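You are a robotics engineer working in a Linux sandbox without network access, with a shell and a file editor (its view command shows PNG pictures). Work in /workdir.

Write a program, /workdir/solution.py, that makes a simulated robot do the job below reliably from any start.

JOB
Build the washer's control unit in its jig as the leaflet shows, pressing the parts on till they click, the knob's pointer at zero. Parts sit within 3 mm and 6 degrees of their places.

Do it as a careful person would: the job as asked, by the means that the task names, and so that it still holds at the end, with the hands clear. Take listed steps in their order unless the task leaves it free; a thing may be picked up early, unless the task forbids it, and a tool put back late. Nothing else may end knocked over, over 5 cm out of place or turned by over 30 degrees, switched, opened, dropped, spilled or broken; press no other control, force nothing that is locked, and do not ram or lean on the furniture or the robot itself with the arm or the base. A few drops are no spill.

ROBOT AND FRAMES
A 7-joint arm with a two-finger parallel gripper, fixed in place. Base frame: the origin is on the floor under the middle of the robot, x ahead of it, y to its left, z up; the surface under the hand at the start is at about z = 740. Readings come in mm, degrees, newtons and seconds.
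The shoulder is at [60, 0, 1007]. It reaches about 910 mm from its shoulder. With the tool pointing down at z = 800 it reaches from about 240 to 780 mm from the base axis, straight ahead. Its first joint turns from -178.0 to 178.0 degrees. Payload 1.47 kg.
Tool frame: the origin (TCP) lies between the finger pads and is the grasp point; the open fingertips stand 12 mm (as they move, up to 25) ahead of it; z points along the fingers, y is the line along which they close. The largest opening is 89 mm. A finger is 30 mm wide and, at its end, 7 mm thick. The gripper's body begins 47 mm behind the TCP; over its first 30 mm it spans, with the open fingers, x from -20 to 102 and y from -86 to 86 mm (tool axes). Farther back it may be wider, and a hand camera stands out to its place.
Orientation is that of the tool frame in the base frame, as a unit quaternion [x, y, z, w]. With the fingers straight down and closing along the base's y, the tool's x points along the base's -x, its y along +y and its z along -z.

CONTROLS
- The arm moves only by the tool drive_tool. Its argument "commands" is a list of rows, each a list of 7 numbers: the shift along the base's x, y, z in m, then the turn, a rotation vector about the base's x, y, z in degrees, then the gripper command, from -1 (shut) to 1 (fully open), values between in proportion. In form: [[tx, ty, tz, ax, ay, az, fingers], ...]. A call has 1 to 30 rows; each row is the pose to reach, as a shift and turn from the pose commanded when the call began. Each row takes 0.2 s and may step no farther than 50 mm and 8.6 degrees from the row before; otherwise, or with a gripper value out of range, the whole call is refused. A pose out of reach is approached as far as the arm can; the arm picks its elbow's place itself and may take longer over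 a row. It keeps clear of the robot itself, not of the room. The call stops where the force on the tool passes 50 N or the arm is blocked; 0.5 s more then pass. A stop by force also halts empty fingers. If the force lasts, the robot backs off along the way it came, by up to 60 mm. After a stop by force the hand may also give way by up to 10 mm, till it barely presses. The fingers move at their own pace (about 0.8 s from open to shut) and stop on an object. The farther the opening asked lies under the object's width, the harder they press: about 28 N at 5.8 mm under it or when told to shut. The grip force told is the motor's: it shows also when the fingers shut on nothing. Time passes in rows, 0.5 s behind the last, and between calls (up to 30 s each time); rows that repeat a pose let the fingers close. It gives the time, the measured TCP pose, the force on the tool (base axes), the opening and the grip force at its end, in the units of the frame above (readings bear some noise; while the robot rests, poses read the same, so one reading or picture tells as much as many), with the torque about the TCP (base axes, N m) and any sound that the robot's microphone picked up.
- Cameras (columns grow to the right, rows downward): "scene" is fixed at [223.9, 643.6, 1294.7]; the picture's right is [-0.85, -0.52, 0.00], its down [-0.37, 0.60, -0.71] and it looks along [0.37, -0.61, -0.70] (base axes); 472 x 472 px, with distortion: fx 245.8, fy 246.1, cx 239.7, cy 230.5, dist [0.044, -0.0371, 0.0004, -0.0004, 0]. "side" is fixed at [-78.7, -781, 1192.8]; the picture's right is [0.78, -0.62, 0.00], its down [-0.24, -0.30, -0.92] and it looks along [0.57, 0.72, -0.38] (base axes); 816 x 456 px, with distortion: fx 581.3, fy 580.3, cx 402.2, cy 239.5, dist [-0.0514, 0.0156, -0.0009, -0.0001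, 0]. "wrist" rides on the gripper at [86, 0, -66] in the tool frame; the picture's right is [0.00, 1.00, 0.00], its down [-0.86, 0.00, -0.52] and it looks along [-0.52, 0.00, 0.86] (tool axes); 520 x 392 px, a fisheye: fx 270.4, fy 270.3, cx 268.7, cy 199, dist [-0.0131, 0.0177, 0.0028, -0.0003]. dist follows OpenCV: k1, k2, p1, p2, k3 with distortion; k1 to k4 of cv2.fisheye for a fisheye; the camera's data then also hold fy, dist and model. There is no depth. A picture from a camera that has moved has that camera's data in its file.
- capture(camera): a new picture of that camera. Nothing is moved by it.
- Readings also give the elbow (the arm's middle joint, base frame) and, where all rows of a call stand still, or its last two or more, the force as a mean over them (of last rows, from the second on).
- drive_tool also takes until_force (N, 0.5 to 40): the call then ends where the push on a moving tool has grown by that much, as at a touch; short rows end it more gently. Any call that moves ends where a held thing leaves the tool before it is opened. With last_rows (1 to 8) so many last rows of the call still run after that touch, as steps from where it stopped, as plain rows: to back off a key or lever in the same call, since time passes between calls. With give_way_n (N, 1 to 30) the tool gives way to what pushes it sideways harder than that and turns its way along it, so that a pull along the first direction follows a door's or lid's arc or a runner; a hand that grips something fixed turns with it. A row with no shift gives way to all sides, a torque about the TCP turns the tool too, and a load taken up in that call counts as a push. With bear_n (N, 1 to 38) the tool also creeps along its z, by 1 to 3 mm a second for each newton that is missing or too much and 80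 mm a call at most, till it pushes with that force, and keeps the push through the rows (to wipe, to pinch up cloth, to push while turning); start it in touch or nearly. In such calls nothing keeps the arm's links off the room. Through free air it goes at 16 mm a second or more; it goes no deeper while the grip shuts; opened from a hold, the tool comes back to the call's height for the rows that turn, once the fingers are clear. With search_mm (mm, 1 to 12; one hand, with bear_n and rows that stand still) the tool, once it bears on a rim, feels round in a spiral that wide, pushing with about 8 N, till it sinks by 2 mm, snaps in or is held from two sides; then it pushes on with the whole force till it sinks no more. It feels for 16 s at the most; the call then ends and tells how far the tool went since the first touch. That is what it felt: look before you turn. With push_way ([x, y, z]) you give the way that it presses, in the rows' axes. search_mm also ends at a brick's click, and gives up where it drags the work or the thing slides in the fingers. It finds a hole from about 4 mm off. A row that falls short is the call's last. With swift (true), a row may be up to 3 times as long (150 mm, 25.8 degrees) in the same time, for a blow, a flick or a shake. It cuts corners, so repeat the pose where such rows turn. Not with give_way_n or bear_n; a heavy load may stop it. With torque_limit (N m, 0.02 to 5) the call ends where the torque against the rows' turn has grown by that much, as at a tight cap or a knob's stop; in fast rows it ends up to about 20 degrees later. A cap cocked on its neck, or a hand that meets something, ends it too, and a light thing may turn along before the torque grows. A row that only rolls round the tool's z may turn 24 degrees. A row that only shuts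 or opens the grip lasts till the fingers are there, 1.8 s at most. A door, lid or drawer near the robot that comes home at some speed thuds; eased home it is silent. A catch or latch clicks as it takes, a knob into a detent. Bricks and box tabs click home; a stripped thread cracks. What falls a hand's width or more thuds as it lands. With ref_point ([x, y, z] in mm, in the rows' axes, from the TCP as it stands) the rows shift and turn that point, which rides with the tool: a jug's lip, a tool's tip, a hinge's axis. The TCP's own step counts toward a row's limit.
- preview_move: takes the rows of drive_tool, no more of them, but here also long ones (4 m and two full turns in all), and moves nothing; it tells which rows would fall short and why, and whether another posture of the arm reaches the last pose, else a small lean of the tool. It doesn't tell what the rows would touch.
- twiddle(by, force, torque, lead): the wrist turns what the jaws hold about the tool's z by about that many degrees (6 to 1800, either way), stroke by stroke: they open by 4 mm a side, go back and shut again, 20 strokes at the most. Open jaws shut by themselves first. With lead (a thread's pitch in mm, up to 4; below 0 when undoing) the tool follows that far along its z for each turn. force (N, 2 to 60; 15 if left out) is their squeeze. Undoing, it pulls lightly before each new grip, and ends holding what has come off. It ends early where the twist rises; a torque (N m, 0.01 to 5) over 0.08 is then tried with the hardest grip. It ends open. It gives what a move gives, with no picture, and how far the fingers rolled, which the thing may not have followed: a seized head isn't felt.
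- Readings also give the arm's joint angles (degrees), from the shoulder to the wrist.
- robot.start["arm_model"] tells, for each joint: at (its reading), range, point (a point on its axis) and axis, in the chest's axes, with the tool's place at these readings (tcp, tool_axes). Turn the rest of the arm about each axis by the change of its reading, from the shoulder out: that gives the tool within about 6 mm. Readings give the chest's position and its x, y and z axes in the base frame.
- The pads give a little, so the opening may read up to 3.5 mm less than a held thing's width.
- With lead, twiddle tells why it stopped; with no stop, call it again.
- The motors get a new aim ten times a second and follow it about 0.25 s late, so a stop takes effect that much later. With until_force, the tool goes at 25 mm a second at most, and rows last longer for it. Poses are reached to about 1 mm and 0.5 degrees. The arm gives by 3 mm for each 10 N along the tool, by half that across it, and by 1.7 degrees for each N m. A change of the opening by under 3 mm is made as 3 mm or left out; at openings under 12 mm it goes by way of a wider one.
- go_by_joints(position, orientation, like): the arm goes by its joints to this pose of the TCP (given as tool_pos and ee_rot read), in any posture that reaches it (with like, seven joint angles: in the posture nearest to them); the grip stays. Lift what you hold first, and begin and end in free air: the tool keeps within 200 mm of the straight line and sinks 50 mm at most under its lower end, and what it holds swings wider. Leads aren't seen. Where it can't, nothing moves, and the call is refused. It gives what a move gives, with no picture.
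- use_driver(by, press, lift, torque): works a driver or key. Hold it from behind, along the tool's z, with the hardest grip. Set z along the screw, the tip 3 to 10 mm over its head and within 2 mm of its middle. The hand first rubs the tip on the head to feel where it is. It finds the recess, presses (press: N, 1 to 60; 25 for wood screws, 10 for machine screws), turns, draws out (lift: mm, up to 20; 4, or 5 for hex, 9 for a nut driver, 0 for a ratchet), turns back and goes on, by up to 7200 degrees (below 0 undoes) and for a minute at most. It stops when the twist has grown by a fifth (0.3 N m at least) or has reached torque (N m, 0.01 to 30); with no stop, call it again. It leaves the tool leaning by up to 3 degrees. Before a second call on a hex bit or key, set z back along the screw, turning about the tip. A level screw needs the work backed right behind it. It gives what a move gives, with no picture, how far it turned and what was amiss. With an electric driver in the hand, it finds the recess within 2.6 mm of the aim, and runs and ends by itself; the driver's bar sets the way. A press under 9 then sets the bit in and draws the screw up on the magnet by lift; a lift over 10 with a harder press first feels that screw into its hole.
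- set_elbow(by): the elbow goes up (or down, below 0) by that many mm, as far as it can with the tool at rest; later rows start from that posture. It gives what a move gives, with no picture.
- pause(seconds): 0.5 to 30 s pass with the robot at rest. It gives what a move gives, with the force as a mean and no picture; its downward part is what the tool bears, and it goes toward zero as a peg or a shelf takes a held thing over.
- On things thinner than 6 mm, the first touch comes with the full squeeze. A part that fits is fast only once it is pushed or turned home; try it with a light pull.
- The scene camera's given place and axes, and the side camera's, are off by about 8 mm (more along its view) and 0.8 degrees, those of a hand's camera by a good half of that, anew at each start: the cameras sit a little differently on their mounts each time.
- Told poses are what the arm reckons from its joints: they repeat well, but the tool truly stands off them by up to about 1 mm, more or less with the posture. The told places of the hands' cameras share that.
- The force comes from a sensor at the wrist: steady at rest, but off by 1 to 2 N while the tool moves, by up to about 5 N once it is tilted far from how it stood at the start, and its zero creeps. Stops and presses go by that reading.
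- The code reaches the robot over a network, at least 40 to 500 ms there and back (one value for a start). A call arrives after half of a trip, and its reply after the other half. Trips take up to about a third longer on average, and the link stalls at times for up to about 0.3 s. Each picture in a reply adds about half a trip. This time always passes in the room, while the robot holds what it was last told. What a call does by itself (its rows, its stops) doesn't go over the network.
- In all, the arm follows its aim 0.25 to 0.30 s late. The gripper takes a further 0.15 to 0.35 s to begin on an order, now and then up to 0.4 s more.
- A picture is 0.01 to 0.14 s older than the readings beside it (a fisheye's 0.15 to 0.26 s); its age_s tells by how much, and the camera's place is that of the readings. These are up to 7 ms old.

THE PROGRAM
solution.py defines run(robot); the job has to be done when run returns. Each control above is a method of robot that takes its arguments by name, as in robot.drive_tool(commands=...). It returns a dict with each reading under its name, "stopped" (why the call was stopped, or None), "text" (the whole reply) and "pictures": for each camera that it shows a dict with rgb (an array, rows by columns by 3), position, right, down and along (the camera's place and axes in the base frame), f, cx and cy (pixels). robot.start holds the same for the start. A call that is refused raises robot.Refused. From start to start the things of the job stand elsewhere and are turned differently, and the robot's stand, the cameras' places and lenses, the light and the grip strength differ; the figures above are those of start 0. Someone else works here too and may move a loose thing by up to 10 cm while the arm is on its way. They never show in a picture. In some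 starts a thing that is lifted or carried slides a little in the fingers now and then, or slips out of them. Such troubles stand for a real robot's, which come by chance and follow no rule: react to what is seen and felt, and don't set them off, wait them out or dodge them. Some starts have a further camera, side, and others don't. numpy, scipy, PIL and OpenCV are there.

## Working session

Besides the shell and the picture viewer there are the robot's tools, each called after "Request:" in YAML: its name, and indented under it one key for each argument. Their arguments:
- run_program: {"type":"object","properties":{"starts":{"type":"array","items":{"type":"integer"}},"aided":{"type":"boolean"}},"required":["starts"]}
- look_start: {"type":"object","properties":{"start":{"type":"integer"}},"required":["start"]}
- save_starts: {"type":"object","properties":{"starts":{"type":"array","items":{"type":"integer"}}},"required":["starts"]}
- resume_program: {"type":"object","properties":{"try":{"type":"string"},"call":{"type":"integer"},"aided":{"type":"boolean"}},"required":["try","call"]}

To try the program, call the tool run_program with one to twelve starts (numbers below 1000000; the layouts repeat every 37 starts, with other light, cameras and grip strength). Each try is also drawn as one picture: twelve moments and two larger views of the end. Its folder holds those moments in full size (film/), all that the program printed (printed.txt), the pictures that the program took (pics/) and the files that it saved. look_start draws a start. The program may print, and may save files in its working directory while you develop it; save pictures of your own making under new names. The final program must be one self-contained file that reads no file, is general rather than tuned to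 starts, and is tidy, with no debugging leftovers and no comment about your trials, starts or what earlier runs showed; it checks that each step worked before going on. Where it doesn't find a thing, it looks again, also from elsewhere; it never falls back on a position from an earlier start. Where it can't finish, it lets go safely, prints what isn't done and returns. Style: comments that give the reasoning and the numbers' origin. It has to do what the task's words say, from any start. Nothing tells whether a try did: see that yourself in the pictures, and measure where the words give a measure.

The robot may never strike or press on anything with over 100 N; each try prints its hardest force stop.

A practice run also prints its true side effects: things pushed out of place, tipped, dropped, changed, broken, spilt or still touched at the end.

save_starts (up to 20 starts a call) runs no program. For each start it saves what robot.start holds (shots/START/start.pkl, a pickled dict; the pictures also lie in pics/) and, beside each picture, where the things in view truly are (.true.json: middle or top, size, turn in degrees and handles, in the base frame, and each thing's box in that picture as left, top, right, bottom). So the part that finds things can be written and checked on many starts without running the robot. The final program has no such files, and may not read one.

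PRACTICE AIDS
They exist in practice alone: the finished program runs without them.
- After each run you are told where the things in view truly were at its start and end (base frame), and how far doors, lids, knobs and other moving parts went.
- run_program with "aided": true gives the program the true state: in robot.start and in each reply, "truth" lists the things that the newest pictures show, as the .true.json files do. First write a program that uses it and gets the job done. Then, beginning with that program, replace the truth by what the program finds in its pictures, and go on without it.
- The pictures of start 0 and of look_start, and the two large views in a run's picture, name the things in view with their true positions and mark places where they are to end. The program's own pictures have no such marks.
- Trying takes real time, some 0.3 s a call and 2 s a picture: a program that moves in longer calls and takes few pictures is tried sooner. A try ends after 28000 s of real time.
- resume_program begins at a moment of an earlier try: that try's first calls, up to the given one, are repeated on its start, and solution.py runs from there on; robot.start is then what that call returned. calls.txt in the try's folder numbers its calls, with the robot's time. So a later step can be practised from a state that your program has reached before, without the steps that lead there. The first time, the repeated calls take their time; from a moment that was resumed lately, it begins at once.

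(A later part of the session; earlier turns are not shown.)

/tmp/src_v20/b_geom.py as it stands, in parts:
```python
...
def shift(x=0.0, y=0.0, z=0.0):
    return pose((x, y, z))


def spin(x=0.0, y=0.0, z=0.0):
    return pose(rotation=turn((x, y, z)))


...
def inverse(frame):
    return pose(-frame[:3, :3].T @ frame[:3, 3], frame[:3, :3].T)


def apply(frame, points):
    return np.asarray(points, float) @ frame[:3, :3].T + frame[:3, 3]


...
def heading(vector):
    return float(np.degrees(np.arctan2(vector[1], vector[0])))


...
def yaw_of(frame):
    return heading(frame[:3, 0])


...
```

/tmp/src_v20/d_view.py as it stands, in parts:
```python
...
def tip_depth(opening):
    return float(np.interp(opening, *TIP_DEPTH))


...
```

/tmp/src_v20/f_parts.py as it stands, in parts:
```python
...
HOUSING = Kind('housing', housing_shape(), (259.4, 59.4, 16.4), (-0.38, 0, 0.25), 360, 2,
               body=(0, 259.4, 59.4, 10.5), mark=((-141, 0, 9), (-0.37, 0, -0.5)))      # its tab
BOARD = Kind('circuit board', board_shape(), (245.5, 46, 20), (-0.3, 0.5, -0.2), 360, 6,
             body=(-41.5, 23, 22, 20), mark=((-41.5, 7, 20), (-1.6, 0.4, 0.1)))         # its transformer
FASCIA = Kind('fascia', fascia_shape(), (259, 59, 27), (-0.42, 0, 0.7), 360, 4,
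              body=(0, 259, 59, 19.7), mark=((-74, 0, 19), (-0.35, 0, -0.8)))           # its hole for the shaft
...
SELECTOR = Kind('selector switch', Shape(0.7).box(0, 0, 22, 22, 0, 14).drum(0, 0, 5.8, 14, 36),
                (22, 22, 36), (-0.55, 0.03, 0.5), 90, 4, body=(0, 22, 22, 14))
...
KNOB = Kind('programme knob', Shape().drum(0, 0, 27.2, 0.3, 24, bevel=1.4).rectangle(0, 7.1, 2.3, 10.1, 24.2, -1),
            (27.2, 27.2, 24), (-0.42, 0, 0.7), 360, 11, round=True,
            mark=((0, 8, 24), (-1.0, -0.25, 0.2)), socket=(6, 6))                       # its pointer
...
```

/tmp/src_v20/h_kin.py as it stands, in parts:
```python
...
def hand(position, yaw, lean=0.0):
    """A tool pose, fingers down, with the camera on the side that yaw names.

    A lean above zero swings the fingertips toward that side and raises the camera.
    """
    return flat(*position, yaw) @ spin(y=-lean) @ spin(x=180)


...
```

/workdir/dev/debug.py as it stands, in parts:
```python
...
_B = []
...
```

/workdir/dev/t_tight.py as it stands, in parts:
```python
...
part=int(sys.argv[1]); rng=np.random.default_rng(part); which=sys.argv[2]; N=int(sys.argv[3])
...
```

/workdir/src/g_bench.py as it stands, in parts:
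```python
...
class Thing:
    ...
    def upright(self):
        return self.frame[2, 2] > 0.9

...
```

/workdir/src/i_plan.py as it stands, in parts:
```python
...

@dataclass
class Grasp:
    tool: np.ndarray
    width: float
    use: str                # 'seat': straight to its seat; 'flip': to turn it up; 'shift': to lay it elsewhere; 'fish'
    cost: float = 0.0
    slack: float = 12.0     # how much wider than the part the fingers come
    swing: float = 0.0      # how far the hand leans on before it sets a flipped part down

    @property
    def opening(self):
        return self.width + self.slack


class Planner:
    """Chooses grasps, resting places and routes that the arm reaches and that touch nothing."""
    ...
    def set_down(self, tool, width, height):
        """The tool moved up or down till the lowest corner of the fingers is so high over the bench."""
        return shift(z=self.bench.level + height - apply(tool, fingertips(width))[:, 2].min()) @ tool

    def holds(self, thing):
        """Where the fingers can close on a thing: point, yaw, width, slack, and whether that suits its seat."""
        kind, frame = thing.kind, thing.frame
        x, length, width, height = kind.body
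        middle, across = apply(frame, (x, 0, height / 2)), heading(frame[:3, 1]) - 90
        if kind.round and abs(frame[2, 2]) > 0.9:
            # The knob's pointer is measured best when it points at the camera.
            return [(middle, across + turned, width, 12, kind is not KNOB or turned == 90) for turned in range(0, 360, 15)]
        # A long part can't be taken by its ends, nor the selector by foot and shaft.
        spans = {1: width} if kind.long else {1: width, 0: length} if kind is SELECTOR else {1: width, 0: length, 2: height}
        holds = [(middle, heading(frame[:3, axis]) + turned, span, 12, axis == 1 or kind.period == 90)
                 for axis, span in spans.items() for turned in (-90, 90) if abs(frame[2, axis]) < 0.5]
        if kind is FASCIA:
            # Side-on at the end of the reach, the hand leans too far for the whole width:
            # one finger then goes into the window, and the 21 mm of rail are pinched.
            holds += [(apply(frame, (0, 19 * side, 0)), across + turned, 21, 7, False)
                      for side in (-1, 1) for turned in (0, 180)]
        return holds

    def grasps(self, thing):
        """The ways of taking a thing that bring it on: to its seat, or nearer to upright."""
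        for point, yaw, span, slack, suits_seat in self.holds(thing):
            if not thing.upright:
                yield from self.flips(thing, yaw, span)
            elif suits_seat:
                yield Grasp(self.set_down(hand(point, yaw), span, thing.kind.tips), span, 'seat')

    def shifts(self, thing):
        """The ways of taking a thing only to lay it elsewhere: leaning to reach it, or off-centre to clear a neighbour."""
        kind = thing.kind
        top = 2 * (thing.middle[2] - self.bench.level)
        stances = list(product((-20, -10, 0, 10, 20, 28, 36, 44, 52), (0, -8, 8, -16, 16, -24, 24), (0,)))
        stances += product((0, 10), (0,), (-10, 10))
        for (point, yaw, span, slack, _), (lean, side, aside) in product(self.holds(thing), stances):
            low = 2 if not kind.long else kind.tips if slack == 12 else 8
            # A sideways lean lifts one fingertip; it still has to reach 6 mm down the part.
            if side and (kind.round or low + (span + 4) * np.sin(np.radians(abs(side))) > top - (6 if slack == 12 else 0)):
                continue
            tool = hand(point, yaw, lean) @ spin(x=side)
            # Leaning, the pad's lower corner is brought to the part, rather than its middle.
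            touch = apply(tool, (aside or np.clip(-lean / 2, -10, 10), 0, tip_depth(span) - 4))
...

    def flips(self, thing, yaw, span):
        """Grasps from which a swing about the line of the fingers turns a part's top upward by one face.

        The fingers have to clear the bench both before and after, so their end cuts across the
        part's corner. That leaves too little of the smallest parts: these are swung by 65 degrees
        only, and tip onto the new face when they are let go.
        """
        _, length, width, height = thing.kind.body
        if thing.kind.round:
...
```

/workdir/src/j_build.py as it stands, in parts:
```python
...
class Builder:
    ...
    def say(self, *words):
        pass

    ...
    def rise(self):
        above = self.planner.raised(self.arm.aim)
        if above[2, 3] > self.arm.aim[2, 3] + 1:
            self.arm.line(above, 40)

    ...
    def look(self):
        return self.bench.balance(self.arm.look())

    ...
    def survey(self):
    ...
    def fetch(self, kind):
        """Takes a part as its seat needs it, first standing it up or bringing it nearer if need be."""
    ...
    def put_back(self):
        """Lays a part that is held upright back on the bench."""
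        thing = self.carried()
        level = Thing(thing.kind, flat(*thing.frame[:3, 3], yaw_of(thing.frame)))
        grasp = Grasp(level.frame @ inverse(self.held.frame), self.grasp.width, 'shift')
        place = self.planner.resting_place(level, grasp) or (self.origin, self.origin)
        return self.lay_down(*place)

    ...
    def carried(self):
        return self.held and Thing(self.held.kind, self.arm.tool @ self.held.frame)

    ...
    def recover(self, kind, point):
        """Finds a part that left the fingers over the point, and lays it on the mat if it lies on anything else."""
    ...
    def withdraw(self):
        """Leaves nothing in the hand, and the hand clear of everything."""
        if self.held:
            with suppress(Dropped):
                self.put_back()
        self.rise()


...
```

```bash
cd /workdir/dev; (timeout 570 python3 t_tight.py 0 small 12 > /tmp/f2.txt 2>&1 &) ; timeout 570 python3 t_tight.py 1 small 12 > /tmp/f3.txt 2>&1; sleep 20; cat /tmp/f2.txt /tmp/f3.txt | sed "s/\['NONE'\]//; s/_start//" | tr '\n' ';'
```

```text
0180 selector switch r=451 cl=5 ;0186 relay r=818 cl=11 ;02245 programme knob r=821 cl=64 ;01812 green cap r=866 cl=41 ;01812 green cap r=847 cl=70 ;01812 green cap r=851 cl=62 ;01812 green cap r=856 cl=72 ;02122 dial ring r=836 cl=11 ;capacitor {'seat': 27, 'free': 58, 'shift16/seat': 6};selector switch {'flip/seat': 30, 'NONE': 1, 'shift22/flip/seat': 18, 'free': 47};display module {'seat': 24, 'free': 79, 'shift44/seat': 7};buzzer {'free': 92, 'seat': 31, 'shift13/seat': 4};relay {'free': 244, 'seat': 59, 'shift15/seat': 30, 'shift19/seat': 24, 'NONE': 1};dial ring {'seat': 21, 'free': 36, 'shift44/seat': 36, 'NONE': 1};display bezel {'free': 97, 'seat': 23, 'shift50/seat': 13, 'shift28/seat': 2};programme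 knob {'free': 85, 'shift27/seat': 24, 'seat': 16, 'NONE': 1};red cap {'free': 93, 'seat': 17, 'shift14/seat': 9};grey cap {'seat': 50, 'free': 333, 'shift14/seat': 22};green cap {'shift14/seat': 28, 'free': 103, 'seat': 7, 'NONE': 4};96.20919013023376 worst 1.458998203277588;0211 programme knob r=877 cl=140 ;01811 capacitor r=884 cl=53 ;01811 capacitor r=891 cl=59 ;01811 dial ring r=892 cl=252 ;01811 dial ring r=897 cl=235 ;01811 dial ring r=867 cl=214 ;01813 dial ring r=894 cl=103 ;01813 dial ring r=909 cl=88 ;01813 dial ring r=900 cl=71 ;01813 dial ring r=871 cl=112 ;01813 dial ring r=911 cl=102 ;01813 display bezel r=863 cl=150 ;02254 buzzer r=873 cl=257 ;02262 selector switch r=668 cl=8 ;capacitor {'free': 46, 'seat': 44, 'shift16/seat': 7, 'NONE': 2};selector switch {'shift22/flip/seat': 30, 'free': 39, 'flip/seat': 23, 'NONE': 1};display module {'free': 52, 'seat': 28, 'shift44/seat': 14, 'shift22/seat': 11};buzzer {'free': 90, 'seat': 16, 'shift13/seat': 15, 'NONE': 1, 'shift13/flip/seat': 8, 'shift15/flip/seat': 1};relay {'free': 220, 'seat': 55, 'shift15/seat': 27, 'shift19/seat': 32};dial ring {'seat': 21, 'free': 69, 'shift44/seat': 15, 'NONE': 8};display bezel {'seat': 11, 'free': 93, 'shift28/seat': 6, 'shift50/seat': 10, 'NONE': 1};programme knob {'shift27/seat': 27, 'free': 70, 'NONE': 1, 'seat': 13, 'flip/flip/seat': 1};red cap {'free': 98, 'shift14/seat': 14, 'seat': 23};grey cap {'free': 280, 'seat': 30, 'shift14/seat': 71};green cap {'free': 106, 'seat': 7, 'shift14/seat': 23};168.80468082427979 worst 2.302901029586792;
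```

```bash
cd /workdir; python3 - <<'E'
def sub(p,a,b):
    s=open(p).read(); assert s.count(a)==1,(p,a,s.count(a)); open(p,'w').write(s.replace(a,b))
P='/workdir/src/i_plan.py'
s=open(P).read()
a=s.index('    def holds(self, thing):'); b=s.index('    def flips(self')
s=s[:a]+'''    def holds(self, thing):
        """Where the fingers can close on a thing."""
        kind, frame = thing.kind, thing.frame
        x, length, width, height = kind.body
        middle, across = apply(frame, (x, 0, height / 2)), heading(frame[:3, 1]) - 90
        if kind.round and abs(frame[2, 2]) > 0.9:
            # The knob's pointer is measured best when it points at the camera.
            return [Hold(middle, across + turned, width, kind is not KNOB or turned == 90) for turned in range(0, 360, 15)]
        # The hand can't span a long body, nor the selector from foot to shaft; the board is taken by its transformer.
        spans = {1: width} if length > 80 else {1: width, 0: length} if height < kind.size[2] or kind.long else {
            1: width, 0: length, 2: height}
        holds = [Hold(middle, heading(frame[:3, axis]) + turned, span, axis == 1 or kind.period == 90, kind.tips if kind.long else 2)
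                 for axis, span in spans.items() for turned in (-90, 90) if abs(frame[2, axis]) < 0.5]
        # A neighbour, or the end of the reach, may rule out the middle. Then the fingers take hold off centre (76 mm
        # is between the housing's ribs), or one goes inside: to pinch the housing's wall, or the rail at the fascia's window.
        others = [(x, 0, width, kind.tips, 12) for x in (-76, -38, 38, 76) if length > 80]
        others += [(x, 26.7 * side, 5.9, 4.5, 12) for x in (-76, 0, 76) for side in (-1, 1) if kind is HOUSING]
        others += [(0, 19 * side, 21, 8, 7) for side in (-1, 1) if kind is FASCIA]
        return holds + [Hold(apply(frame, (x, y, 0)), across + turned, span, False, tips, slack, 0.7 * abs(x) + 40 * bool(y))
                        for x, y, span, tips, slack in others for turned in (0, 180)]

    def grasps(self, thing):
        """The ways of taking a thing that bring it on: to its seat, or nearer to upright."""
        for hold in self.holds(thing):
            if not thing.upright:
                yield from self.flips(thing, hold.yaw, hold.span)
            elif hold.suits_seat:
                yield Grasp(self.set_down(hand(hold.point, hold.yaw), hold.span, thing.kind.tips), hold.span, 'seat')

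    def shifts(self, thing):
        """The ways of taking a thing only to lay it elsewhere: leaning to reach it, or off-centre to clear a neighbour."""
        top = 2 * (thing.middle[2] - self.bench.level)
        stances = list(product((-20, -10, 0, 10, 20, 28, 36, 44, 52), (0, -8, 8, -16, 16, -24, 24), (0,)))
        stances += product((0, 10), (0,), (-10, 10))
        for hold, (lean, side, aside) in product(self.holds(thing), stances):
            # A sideways lean lifts one fingertip; it still has to reach well down the part.
            lifted = hold.tips + (hold.span + 4) * np.sin(np.radians(abs(side)))
            if side and (thing.kind.round or lifted > top - (6 if hold.slack == 12 else 0)):
                continue
            tool = hand(hold.point, hold.yaw, lean) @ spin(x=side)
            # Leaning, the pad's lower corner is brought to the part, rather than its middle.
            touch = apply(tool, (aside or np.clip(-lean / 2, -10, 10), 0, tip_depth(hold.span) - 4))
            tool = self.set_down(shift(*(hold.point - touch)[:2]) @ tool, hold.span, hold.tips)
            cost = 200 + hold.cost + abs(lean) + 2 * abs(side) + 2 * abs(aside)
            yield Grasp(tool, hold.span, 'shift', cost, min(hold.slack, 8) if aside else hold.slack)

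'''+s[b:]
s=s.replace('''@dataclass
class Grasp:''','''@dataclass
class Hold:
    """A place where the fingers can close on a part."""
    point: np.ndarray
    yaw: float
    span: float
    suits_seat: bool
    tips: float = 2.0       # how high over the bench the fingertips stay
    slack: float = 12.0     # how much wider than the span the fingers come
    cost: float = 0.0


@dataclass
class Grasp:''').replace("    slack: float = 12.0     # how much wider than the part the fingers come\n","    slack: float = 12.0\n")
open(P,'w').write(s)
E
cd dev; (timeout 570 python3 t_tight.py 0 long 70 > /tmp/f0.txt 2>&1 &) ; timeout 570 python3 t_tight.py 1 long 70 > /tmp/f1.txt 2>&1; sleep 10; cat /tmp/f0.txt /tmp/f1.txt | sed "s/\['NONE'\]//; s/_start//" | tr '\n' ';'
```

```text
0214 fascia r=845 cl=21 ;0214 fascia r=856 cl=12 ;0214 fascia r=843 cl=11 ;0214 fascia r=839 cl=38 ;housing {'seat': 114, 'free': 199, 'shift6/seat': 17, 'shift59/seat': 6};circuit board {'free': 396, 'seat': 132, 'shift23/seat': 16, 'shift22/seat': 70};fascia {'seat': 94, 'free': 195, 'shift59/seat': 266, 'shift21/seat': 58, 'NONE': 4};290.06233406066895 worst 3.3767809867858887;0211 fascia r=922 cl=228 ;0211 fascia r=921 cl=208 ;0211 fascia r=921 cl=203 ;housing {'seat': 81, 'free': 134, 'shift6/seat': 4, 'shift59/seat': 1};circuit board {'shift22/seat': 70, 'free': 365, 'seat': 99, 'shift23/seat': 42};fascia {'shift59/seat': 393, 'NONE': 3, 'free': 203, 'seat': 42, 'shift21/seat': 30};429.8426287174225 worst 4.205561876296997;
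```

```bash
cd /workdir; python3 - <<'E'
P='/workdir/src/i_plan.py'
s=open(P).read()
a=s.index('    def holds(self, thing):'); b=s.index('    def grasps(self')
s=s[:a]+'''    def holds(self, thing):
        """Where the fingers can close on a thing."""
        kind, frame = thing.kind, thing.frame
        x, length, width, height = kind.body
        middle = apply(frame, (x, 0, height / 2))
        if kind.round and abs(frame[2, 2]) > 0.9:
            # The knob's pointer is measured best when it points at the camera.
            return [Hold(middle, yaw_of(frame) + turned, width, kind is not KNOB or turned == 90, rolls=False)
                    for turned in range(0, 360, 15)]
        if kind.long:
            return [Hold(middle, yaw_of(frame) + turned, width, True, kind.tips) for turned in (0, 180)] + self.spare_holds(thing)
        # The selector can't be taken by foot and shaft.
        spans = (length, width) if kind is SELECTOR else (length, width, height)
        return [Hold(middle, heading(frame[:3, axis]) + turned, span, axis == 1 or kind is SELECTOR, rolls=not kind.round)
                for axis, span in enumerate(spans) for turned in (-90, 90) if abs(frame[2, axis]) < 0.5]

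    @staticmethod
    def spare_holds(thing):
        """Holds on a long part for when a neighbour, or the end of the reach, rules out the usual one."""
        kind, yaw = thing.kind, yaw_of(thing.frame)
        if kind is BOARD:       # by the other two faces of its transformer
            return [Hold(apply(thing.frame, (kind.body[0], 0, 0)), yaw + turned, kind.body[1], False, 7, cost=30, rolls=False)
                    for turned in (-90, 90)]
        places = [(x, 0, kind.body[2], kind.tips, 12) for x in (-76, -38, 38, 76)]
        if kind is HOUSING:     # by one wall, between the ribs
            places += [(x, 26.7 * side, 5.9, 4.5, 12) for x in (-76, 0, 76) for side in (-1, 1)]
        else:                   # by a rail of the fascia, with one finger in its window
            places += [(0, 19 * side, 21, 8, 7) for side in (-1, 1)]
        return [Hold(apply(thing.frame, (x, y, 0)), yaw + turned, span, False, tips, slack, 0.7 * abs(x) + 40 * bool(y))
                for x, y, span, tips, slack in places for turned in (0, 180)]

'''+s[b:]
s=s.replace("if side and (thing.kind.round or lifted","if side and (not hold.rolls or lifted").replace('''    cost: float = 0.0


@dataclass
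class Grasp''','''    cost: float = 0.0
    rolls: bool = True      # whether the hand may lean sideways; the pads then tip the part likewise


@dataclass
class Grasp''')
open(P,'w').write(s)
E
cat > dev/exp3.py <<'E'


# ---- experiment: spare holds on long parts
_holds, _plan = Planner.holds, Planner.plan
_FORCE = [None]
def _pl(self, thing, joints):
    if _FORCE[0] is not None and thing.kind.long:
        Planner.holds = lambda self, t: [h for h in Planner.spare_holds(t) if _FORCE[0](t, h)] if t is thing else _holds(self, t)
        try: out = _plan(self, thing, joints)
        finally: Planner.holds = _holds
        if out: return out
        _B[0].say('NOTE forced hold has no plan')
    return _plan(self, thing, joints)
Planner.plan = _pl
_lay = Builder.lay_down
def _ld(self, released, settled):
    _FORCE[0] = None
    self.say('NOTE hold', self.grasp, self.grasp.width, inverse(self.held.frame)[:3, 3]); self.rise(); self.look()
    out = _lay(self, released, settled); self.say('NOTE laid at', out); return out
Builder.lay_down = _ld
def run(robot):
    b = Builder(robot); b.survey()
    X = lambda t, h: abs(apply(inverse(t.frame), h.point)[0])
    for kind, rule in ((HOUSING, lambda t, h: h.span < 7 and X(t, h) < 1), (HOUSING, lambda t, h: h.span < 7 and X(t, h) > 1), (HOUSING, lambda t, h: h.span > 50 and X(t, h) > 70),
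                       (BOARD, lambda t, h: True), (FASCIA, lambda t, h: h.span > 50 and X(t, h) > 70)):
        _FORCE[0] = rule; b.say('=====', kind.name)
        try:
            b.fetch(kind); b.origin = b.carried().frame; b.put_back()
        except Dropped:
            b.say('DROPPED'); p = b.carried().middle; b.last_views = []; b.recover(kind, p)
    b.withdraw()
E
dev/mk.sh dev/debug.py dev/exp3.py; cd dev; timeout 200 python3 t_planall.py real 022_start52 022_start63 021_start1 022_start56
```

```text
022_start52 selector:flip90/seat 0.1s
022_start63 selector:flip90/seat 0.1s; fascia:shift/seat 0.3s; dial rin:shift/seat 0.6s
021_start1 circuit :shift/seat 0.1s; selector:shift/flip65/seat 0.4s; fascia:shift/seat 1.9s; programm:shift/seat 1.1s
022_start56 circuit :shift/seat 0.3s; selector:shift/flip90/seat 0.2s
```

Request:
run_program:
  starts: [52,10,24]
  aided: true

```text
start 52: the program ran to its end; ended at 347 s after 214 calls; force stops 0; side effects: none; picture: runs/023_start52/film.png
truly, at the start (base frame, mm): unit housing middle [314.0, 174.0, 748.0], turned -89.0 degrees; circuit board middle [407.0, 308.0, 750.0], turned 93.0 degrees; purple capacitor middle [302.0, -34.0, 749.0], turned -51.0 degrees; selector switch middle [618.0, -261.0, 751.0], turned 113.0 degrees; display module middle [396.0, -376.0, 748.0], turned 121.0 degrees; buzzer middle [456.0, -411.0, 748.0], turned -57.0 degrees; relay middle [574.0, -103.0, 748.0], turned 79.0 degrees; relay middle [449.0, -454.0, 748.0], turned -161.0 degrees; relay middle [349.0, -168.0, 748.0], turned 125.0 degrees; fascia middle [591.0, 327.0, 753.0], turned -160.0 degrees; display bezel middle [429.0, -248.0, 744.0], turned 9.0 degrees; dial ring middle [550.0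, -166.0, 744.0], turned 152.0 degrees; programme knob middle [602.0, -50.0, 752.0], turned 68.0 degrees; red button cap middle [651.0, -335.0, 746.0], turned -9.0 degrees; grey button cap middle [563.0, 30.0, 746.0], turned -15.0 degrees; grey button cap middle [479.0, -331.0, 746.0], turned 69.0 degrees
truly, at the end (base frame, mm): unit housing middle [316.0, 418.0, 748.0], turned -92.0 degrees; circuit board middle [415.0, 366.0, 750.0], turned 76.0 degrees; purple capacitor middle [302.0, -34.0, 749.0], turned -51.0 degrees; selector switch middle [618.0, -261.0, 751.0], turned 113.0 degrees; display module middle [396.0, -376.0, 748.0], turned 121.0 degrees; buzzer middle [456.0, -411.0, 748.0], turned -57.0 degrees; relay middle [574.0, -103.0, 748.0], turned 79.0 degrees; relay middle [449.0, -454.0, 748.0], turned -161.0 degrees; relay middle [349.0, -168.0, 748.0], turned 125.0 degrees; fascia middle [509.0, 303.0, 753.0], turned 64.0 degrees; display bezel middle [429.0, -248.0, 744.0], turned 9.0 degrees; dial ring middle [550.0, -166.0, 744.0], turned 152.0 degrees; programme knob middle [602.0, -50.0, 752.0], turned 68.0 degrees; red button cap middle [651.0, -335.0, 746.0], turned -9.0 degrees; grey button cap middle [563.0, 30.0, 746.0], turned -15.0 degrees; grey button cap middle [479.0, -331.0, 746.0], turned 69.0 degrees

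start 10: the program ran to its end; ended at 321 s after 212 calls; force stops 0; side effects: none; picture: runs/023_start10/film.png
truly, at the start (base frame, mm): unit housing middle [296.0, 332.0, 748.0], turned -85.0 degrees; circuit board middle [434.0, 314.0, 750.0], turned -84.0 degrees; purple capacitor middle [299.0, 35.0, 749.0], turned 15.0 degrees; selector switch middle [589.0, -138.0, 751.0], turned 150.0 degrees; display module middle [408.0, -434.0, 748.0], turned 150.0 degrees; buzzer middle [407.0, -186.0, 748.0], turned 55.0 degrees; relay middle [355.0, -209.0, 748.0], turned -35.0 degrees; relay middle [412.0, -357.0, 748.0], turned -90.0 degrees; relay middle [349.0, -62.0, 748.0], turned -16.0 degrees; fascia middle [543.0, 299.0, 753.0], turned -85.0 degrees; display bezel middle [526.0, -415.0, 744.0], turned 148.0 degrees; dial ring middle [289.0, -317.0, 744.0], turned 43.0 degrees; programme knob middle [582.0, -317.0, 752.0], turned -43.0 degrees; red button cap middle [331.0, -131.0, 746.0], turned 95.0 degrees; grey button cap middle [462.0, -253.0, 746.0], turned -29.0 degrees; grey button cap middle [541.0, -164.0, 746.0], turned -130.0 degrees
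truly, at the end (base frame, mm): unit housing middle [323.0, 355.0, 748.0], turned 84.0 degrees; circuit board middle [438.0, 295.0, 750.0], turned -82.0 degrees; purple capacitor middle [299.0, 35.0, 749.0], turned 15.0 degrees; selector switch middle [589.0, -138.0, 751.0], turned 150.0 degrees; display module middle [408.0, -434.0, 748.0], turned 150.0 degrees; buzzer middle [407.0, -186.0, 748.0], turned 55.0 degrees; relay middle [355.0, -209.0, 748.0], turned -35.0 degrees; relay middle [412.0, -357.0, 748.0], turned -90.0 degrees; relay middle [349.0, -62.0, 748.0], turned -16.0 degrees; fascia middle [533.0, 320.0, 753.0], turned -86.0 degrees; display bezel middle [526.0, -415.0, 744.0], turned 148.0 degrees; dial ring middle [289.0, -317.0, 744.0], turned 43.0 degrees; programme knob middle [582.0, -317.0, 752.0], turned -43.0 degrees; red button cap middle [331.0, -131.0, 746.0], turned 95.0 degrees; grey button cap middle [462.0, -253.0, 746.0], turned -29.0 degrees; grey button cap middle [541.0, -164.0, 746.0], turned -130.0 degrees

start 24: the program ran to its end; ended at 354 s after 213 calls; force stops 0; side effects: none; picture: runs/023_start24/film.png
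truly, at the start (base frame, mm): unit housing middle [45.0, 476.0, 748.0], turned 148.0 degrees; circuit board middle [65.0, 648.0, 750.0], turned 134.0 degrees; purple capacitor middle [439.0, 409.0, 749.0], turned 82.0 degrees; selector switch middle [712.0, 167.0, 751.0], turned -104.0 degrees; display module middle [486.0, 150.0, 748.0], turned -97.0 degrees; buzzer middle [544.0, 162.0, 748.0], turned 120.0 degrees; relay middle [630.0, -114.0, 748.0], turned 50.0 degrees; relay middle [231.0, 300.0, 748.0], turned 26.0 degrees; relay middle [453.0, 498.0, 748.0], turned -115.0 degrees; fascia middle [272.0, 685.0, 753.0], turned 160.0 degrees; display bezel middle [556.0, 51.0, 744.0], turned -61.0 degrees; dial ring middle [523.0, 411.0, 744.0], turned -65.0 degrees; programme knob middle [827.0, 133.0, 752.0], turned -35.0 degrees; red button cap middle [437.0, 16.0, 746.0], turned -127.0 degrees; grey button cap middle [311.0, 247.0, 746.0], turned -122.0 degrees; grey button cap middle [639.0, 156.0, 746.0], turned -175.0 degrees
truly, at the end (base frame, mm): unit housing middle [68.0, 505.0, 748.0], turned 150.0 degrees; circuit board middle [61.0, 630.0, 750.0], turned 150.0 degrees; purple capacitor middle [439.0, 409.0, 749.0], turned 82.0 degrees; selector switch middle [712.0, 167.0, 751.0], turned -104.0 degrees; display module middle [486.0, 150.0, 748.0], turned -97.0 degrees; buzzer middle [544.0, 162.0, 748.0], turned 120.0 degrees; relay middle [630.0, -114.0, 748.0], turned 50.0 degrees; relay middle [231.0, 300.0, 748.0], turned 26.0 degrees; relay middle [453.0, 498.0, 748.0], turned -115.0 degrees; fascia middle [285.0, 620.0, 753.0], turned 130.0 degrees; display bezel middle [556.0, 51.0, 744.0], turned -61.0 degrees; dial ring middle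 [523.0, 411.0, 744.0], turned -65.0 degrees; programme knob middle [827.0, 133.0, 752.0], turned -35.0 degrees; red button cap middle [437.0, 16.0, 746.0], turned -127.0 degrees; grey button cap middle [311.0, 247.0, 746.0], turned -122.0 degrees; grey button cap middle [639.0, 156.0, 746.0], turned -175.0 degrees
```

```bash
cd /workdir; for s in 52 10 24; do echo "--- $s"; grep -E "=====|NOTE|truth in|laid|!!|DROPPED|descent|touched|gripped" runs/023_start$s/log.txt | sed -E 's/^ *[0-9.]+ c[0-9]+ v[0-9]+ //; s/ +/ /g; s/truth in tool [a-z ]*/T/' | cut -c1-70 | tr '\n' ';' | sed 's/=====/\n/g'; echo; done
```

```text
--- 52

 housing;gripped 5.90 5.90 27.60 [-0.29 0.08 -0.13]; T[-1.13 -0.54 0.07] 0.19 0;NOTE hold <shift yaw -269 lean 0/0> 5.90 [-0.29 26.7 29.5 ]; T[-1.42 -0.55 -0.93] 0.19 0;laid [ 0.74 0.77 -0.1 ] (-0.10 0.30 0.40) 5.90;NOTE laid at <housing [314.5 407.1] -92 b=1.00>;gripped 58.80 59.40 27.80 [-0.23 0.01 -0.64]; T[-0.53 -0.14 0.1 ] -0.22 0;NOTE hold <seat yaw 88 lean 0/0> 59.40 [-0.23 0. 24. ]; T[-0.53 -0.04 0.8 ] -0.22 0;laid [ 0.23 0.81 -0.1 ] (-0.10 0.10 -0.60) 58.80;NOTE laid at <housing [314.5 407.1] -92 b=1.00>;
 housing;gripped 5.90 5.90 27.10 [ 0.1 -0.14 -0.03]; T[-1.03 -0.64 0.35] -0.38 0;NOTE hold <shift yaw 88 lean 0/0> 5.90 [76.1 26.7 29.4]; T[-0.74 -1.04 0.23] -0.22 0;laid [0.51 0.83 0.1 ] (0.40 0.00 0.20) 5.90;NOTE laid at <housing [314.5 407.1] -92 b=1.00>;gripped 59.20 59.40 27.60 [-0.61 0.04 -0.64]; T[-0.29 -0.46 0.13] 0.11 0;NOTE hold <seat yaw 88 lean 0/0> 59.40 [-0.61 0. 24. ]; T[-0.39 -0.36 -0.07] 0.11 0;laid [ 0.22 0.52 -0.2 ] (-0.10 0.00 1.40) 59.20;NOTE laid at <housing [314.5 407.1] -92 b=1.00>;
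 housing;gripped 59.20 59.40 27.40 [ 0.03 -0.18 -0.84]; T[-0.99 -0.12 0.35] 0.11 0;NOTE hold <shift yaw 88 lean 0/0> 59.40 [76.03 -0. 24.2 ]; T[-2.04 -0.28 0.3 ] 0.11 0;laid [ 0.19 0.62 -0.1 ] (0.10 0.10 0.20) 59.20;NOTE laid at <housing [314.5 407.1] -92 b=1.00>;gripped 59.20 59.40 28.20 [ 0.03 0.04 -0.54]; T[-0.46 -0.53 0.13] 0.11 0;NOTE hold <seat yaw 88 lean 0/0> 59.40 [ 0.02 0. 23.9 ]; T[-1.05 -0.31 0.43] 0.11 0;laid [ 0.44 0.66 -0.1 ] (0.10 0.20 -1.30) 59.20;NOTE laid at <housing [314.5 407.1] -92 b=1.00>;
 circuit board;gripped 22.90 23 27.70 [-0.25 -0.24 -0.65]; T[ 0. -0.32 -0.01] -0.44 0;NOTE hold <shift yaw -177 lean 0/0> 23 [-41.5 0.25 32.8 ]; T[ 0.77 0.23 -0.11] -0.44 0;laid [0.54 0.63 1.9 ] (-0.30 0.00 -0.10) 22.90;NOTE laid at <circuit board [414.4 366.9] -104 b=1.00>;gripped 21.80 22 28.10 [ 0.1 0.29 -0.62]; T[ 2.34 0.6 -2.04] 0.38 0;NOTE hold <seat yaw -104 lean 0/0> 22 [-41.6 -0. 33.8]; T[ 1.71 0.28 -1.78] 0.38 0;laid [0.79 0.5 0.1 ] (0.20 -0.20 0.00) 21.80;NOTE laid at <circuit board [414.4 366.9] 76 b=1.00>;
 fascia;gripped 58.80 59 28.00 [ 0.13 -0.22 -0.64]; T[ 0.09 -0.25 -0.45] 0.30 0;NOTE hold <shift yaw -160 lean 0/0> 59 [-76.13 0. 26.1 ]; T[-0.16 0.09 0.4 ] 0.30 0;laid [ 0.42 0.39 -0.1 ] (0.30 0.00 0.90) 58.80;NOTE laid at <fascia [532.7 318.7] 64 b=1.00>;gripped 58.80 59 27.60 [-0.45 -0.14 -0.84]; T[-0.72 -0.09 -0.6 ] -0.01 0;NOTE hold <seat yaw 64 lean 0/0> 59 [ 0.45 -0. 26.3 ]; T[-0.95 -0.09 0.3 ] -0.01 0;laid [ 0.32 0.93 -0.1 ] (0.20 0.30 -0.20) 58.80;NOTE laid at <fascia [507.8 302. ] 64 b=1.00>;
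--- 10

 housing;gripped 5.90 5.90 27.50 [ 0.49 -0.06 -0.12]; T[ 1.59 -0.78 0.12] -0.43 0;NOTE hold <shift yaw -85 lean 0/0> 5.90 [ -0.49 -26.7 29.48]; T[ 1.37 -0.27 -0.74] -0.43 0;laid [0.49 0.13 0.1 ] (-0.40 0.20 0.20) 5.90;NOTE laid at <housing [324.4 364. ] 84 b=1.00>;gripped 58.70 59.40 27.70 [ 0.1 -0.5 -0.43]; T[-1.28 0.27 0.14] -0.16 0;NOTE hold <seat yaw 84 lean 0/0> 59.40 [-0.1 -0. 23.78]; T[-1.28 0.26 0.24] -0.09 0;laid [-0.09 0.14 0.2 ] (-0.10 0.60 -0.10) 58.70;NOTE laid at <housing [324.4 364. ] 84 b=1.00>;
 housing;gripped 5.90 5.90 27.80 [ 0.09 0.44 -0.12]; T[-1.04 -0.06 -0.21] -0.16 0;NOTE hold <shift yaw 84 lean 0/0> 5.90 [-76.09 -26.7 29.48]; T[-1.42 0.18 0.19] -0.16 0;laid [0.4 0.41 0.2 ] (0.40 -0.10 0.70) 5.90;NOTE laid at <housing [324.4 364. ] 84 b=1.00>;gripped 58.70 59.40 27.70 [ 0.1 -0.26 -0.13]; T[-1.4 0.18 0.09] -0.09 0;NOTE hold <seat yaw 84 lean 0/0> 59.40 [-0.1 -0. 23.48]; T[-0.96 0.53 0.49] -0.09 0;laid [0.31 0.14 0.1 ] (0.20 0.80 -1.00) 58.70;NOTE laid at <housing [324.4 364. ] 84 b=1.00>;
 housing;gripped 59.20 59.40 28.10 [-0.11 0.02 -0.23]; T[-1.5 0.43 0.22] -0.16 0;NOTE hold <shift yaw 84 lean 0/0> 59.40 [-75.89 0. 23.58]; T[-1.69 0.73 0.42] -0.16 0;laid [0.03 0.72 0. ] (0.00 -0.20 0.50) 59.20;NOTE laid at <housing [324.4 364. ] 84 b=1.00>;gripped 59.20 59.40 27.60 [ 0.54 -0.18 -0.23]; T[-0.41 0.06 0.11] -0.09 0;NOTE hold <seat yaw 84 lean 0/0> 59.40 [-0.54 0. 23.58]; T[-0.47 0.47 -0.29] -0.09 0;laid [-0.05 0.28 -0.1 ] (-0.50 0.20 -0.20) 59.20;NOTE laid at <housing [324.4 364. ] 84 b=1.00>;
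 circuit board;gripped 23.10 23 27.90 [ 0.2 -0.43 0.26]; T[-0.8 -0.2 0.08] 0.73 0;NOTE hold <shift yaw -174 lean 0/0> 23 [-41.5 0.2 31.89]; T[-0.12 -1. 0.09] 0.73 0;laid [0.48 0.31 2.1 ] (0.00 0.10 0.60) 22.90;NOTE laid at <circuit board [438.1 295.4] 98 b=1.00>;gripped 22.00 22 28.40 [ 0.22 -0.37 0.19]; T[ 1.04 -0.44 -2.03] 0.13 0;NOTE hold <seat yaw -82 lean 0/0> 22 [-41.28 -0. 32.98]; T[ 1.52 0.7 -2.09] 0.13 0;laid [0.3 0.3 0.1] (0.40 0.90 -0.90) 22.00;NOTE laid at <circuit board [438.1 295.4] -82 b=1.00>;
 fascia;gripped 58.70 59 28.00 [-0.28 0.44 -0.43]; T[-1.15 -0.13 -0.69] -0.11 0;NOTE hold <shift yaw -265 lean 0/0> 59 [-76.28 -0. 25.88]; T[-1.27 0.46 -0.41] -0.11 0;laid [0.57 0.77 0.2 ] (0.20 0.20 0.30) 58.70;NOTE laid at <fascia [532.5 318.6] -86 b=1.00>;gripped 58.70 59 27.40 [-0. 0.1 -0.33]; T[-1.95 0.59 -0.59] -0.13 0;NOTE hold <seat yaw -266 lean 0/0> 59 [-0. 0. 25.78]; T[-2.03 0.35 -0.08] -0.13 0;laid [ 0.75 0.06 -0.2 ] (0.20 0.40 -0.90) 58.70;NOTE laid at <fascia [532.5 318.6] -86 b=1.00>;
--- 24

 housing;gripped 6.00 5.90 27.20 [-0.36 -0.03 -0.32]; T[-0.53 -0.28 0.36] 0.05 0;NOTE hold <shift yaw -212 lean 0/0> 5.90 [ 0.36 -26.7 29.68]; T[-0.33 0.42 0.16] 0.05 0;laid [ 0.06 1. -0.2 ] (0.30 0.00 0.50) 6.00;NOTE laid at <housing [ 60. 509.9] 150 b=1.00>;gripped 58.80 59.40 27.70 [-0.8 -0.12 -0.43]; T[-0.66 -0.17 0.4 ] 0.02 0;NOTE hold <seat yaw -210 lean 0/0> 59.40 [ 0.81 -0. 23.78]; T[-0.36 -0.48 0.6 ] 0.13 0;laid [-0.7 1. -0.1] (0.00 -0.50 0.50) 58.80;NOTE laid at <housing [ 60. 509.9] 150 b=1.00>;
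 housing;gripped 6.00 5.90 27.60 [ 0.39 0.16 -0.42]; T[-0.28 0.59 0.7 ] 0.02 0;NOTE hold <shift yaw -210 lean 0/0> 5.90 [-76.39 -26.7 29.79]; T[-0.42 -0.1 0.93] 0.02 0;laid [ 0.39 0.67 -0.3 ] (0.40 -0.30 1.00) 6.00;NOTE laid at <housing [ 60. 509.9] 150 b=1.00>;gripped 58.80 59.40 27.90 [-0.1 0.11 -0.13]; T[0.14 0.09 0.44] 0.13 0;NOTE hold <seat yaw -210 lean 0/0> 59.40 [ 0.1 -0. 23.48]; T[-0.62 0.5 0.03] 0.13 0;laid [-0.02 0.45 -0. ] (0.00 -0.10 1.80) 58.80;NOTE laid at <housing [ 60. 509.9] 150 b=1.00>;
 housing;gripped 59.10 59.40 27.90 [ 0. 0.32 -0.63]; T[-0.2 -0.24 0.54] 0.13 0;NOTE hold <shift yaw -210 lean 0/0> 59.40 [-76. 0. 23.98]; T[ 0.13 -0.18 0.62] 0.16 0;laid [ 0.18 -0.1 -0.1 ] (0.10 -0.60 1.90) 59.10;NOTE laid at <housing [ 60. 509.9] 150 b=1.00>;gripped 59.10 59.40 27.50 [-0.19 0.48 -0.13]; T[-0.45 0.19 0.42] 0.13 0;NOTE hold <seat yaw -210 lean 0/0> 59.40 [ 0.19 -0. 23.48]; T[-0.18 0.23 0.92] 0.13 0;laid [0.36 0.51 0. ] (-0.20 0.10 0.20) 58.80;NOTE laid at <housing [ 60. 509.9] 150 b=1.00>;
 circuit board;gripped 22.80 23 28.40 [ 0.28 0.12 -0.24]; T[-0.68 -0.34 0.25] -0.41 0;NOTE hold <shift yaw -136 lean 0/0> 23 [-41.5 -0.28 32.39]; T[-1.05 -0.32 0.34] -0.41 0;laid [-0.22 0.79 1.7 ] (0.10 0.20 0.80) 22.80;NOTE laid at <circuit board [ 60. 629.9] -30 b=1.00>;gripped 22.00 22 28.30 [-0.1 -0.04 -0.31]; T[ 1.44 -0.42 -1.78] 0.27 0;NOTE hold <seat yaw -30 lean 0/0> 22 [-41.4 -0. 33.48]; T[ 1.25 0.04 -1.08] 0.27 0;laid [-0.15 0.9 -0.1 ] (-0.10 -0.10 0.40) 22.00;NOTE laid at <circuit board [ 60. 629.9] 150 b=1.00>;
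 fascia;gripped 60.10 59 27.20 [ 0.09 0.24 -0.72]; T[-0.76 -0.24 0.75] -0.26 0;NOTE hold <shift yaw -200 lean 0/-8> 59 [75.91 2.53 30.62]; T[-0.39 0.67 0.47] -0.27 0;laid [ 0.3 0.48 -0.13] (-0.30 0.50 0.00) 60.10;NOTE laid at <fascia [285.7 620.1] 130 b=1.00>;gripped 58.80 59 27.60 [-0.03 -0.34 -0.63]; T[-1.19 0.3 0.72] -0.20 0;NOTE hold <seat yaw -230 lean 0/0> 59 [ 0.03 -0. 26.08]; T[-0.62 0.55 0.12] -0.20 0;laid [-0.11 -0.12 0.1 ] (-0.20 -0.10 0.30) 58.80;NOTE laid at <fascia [285.7 620.1] 130 b=1.00>;
```

```bash
cd /workdir; ls; wc -l src/*.py; cat dev/mk.sh
```

```text
__pycache__
dev
pics
runs
shots
solution.py
src
start0
tmp
    11 src/a_head.py
    78 src/b_geom.py
   148 src/c_shape.py
   102 src/d_view.py
   171 src/e_fit.py
   134 src/f_parts.py
   416 src/g_bench.py
   165 src/h_kin.py
   274 src/i_plan.py
   566 src/j_build.py
  2065 total
#!/bin/bash
# usage: mk.sh extra.py ... : builds solution.py from src plus the extra files
cd /workdir; cat src/[a-y]_*.py "$@" > solution.py; python3 -m py_compile solution.py
```

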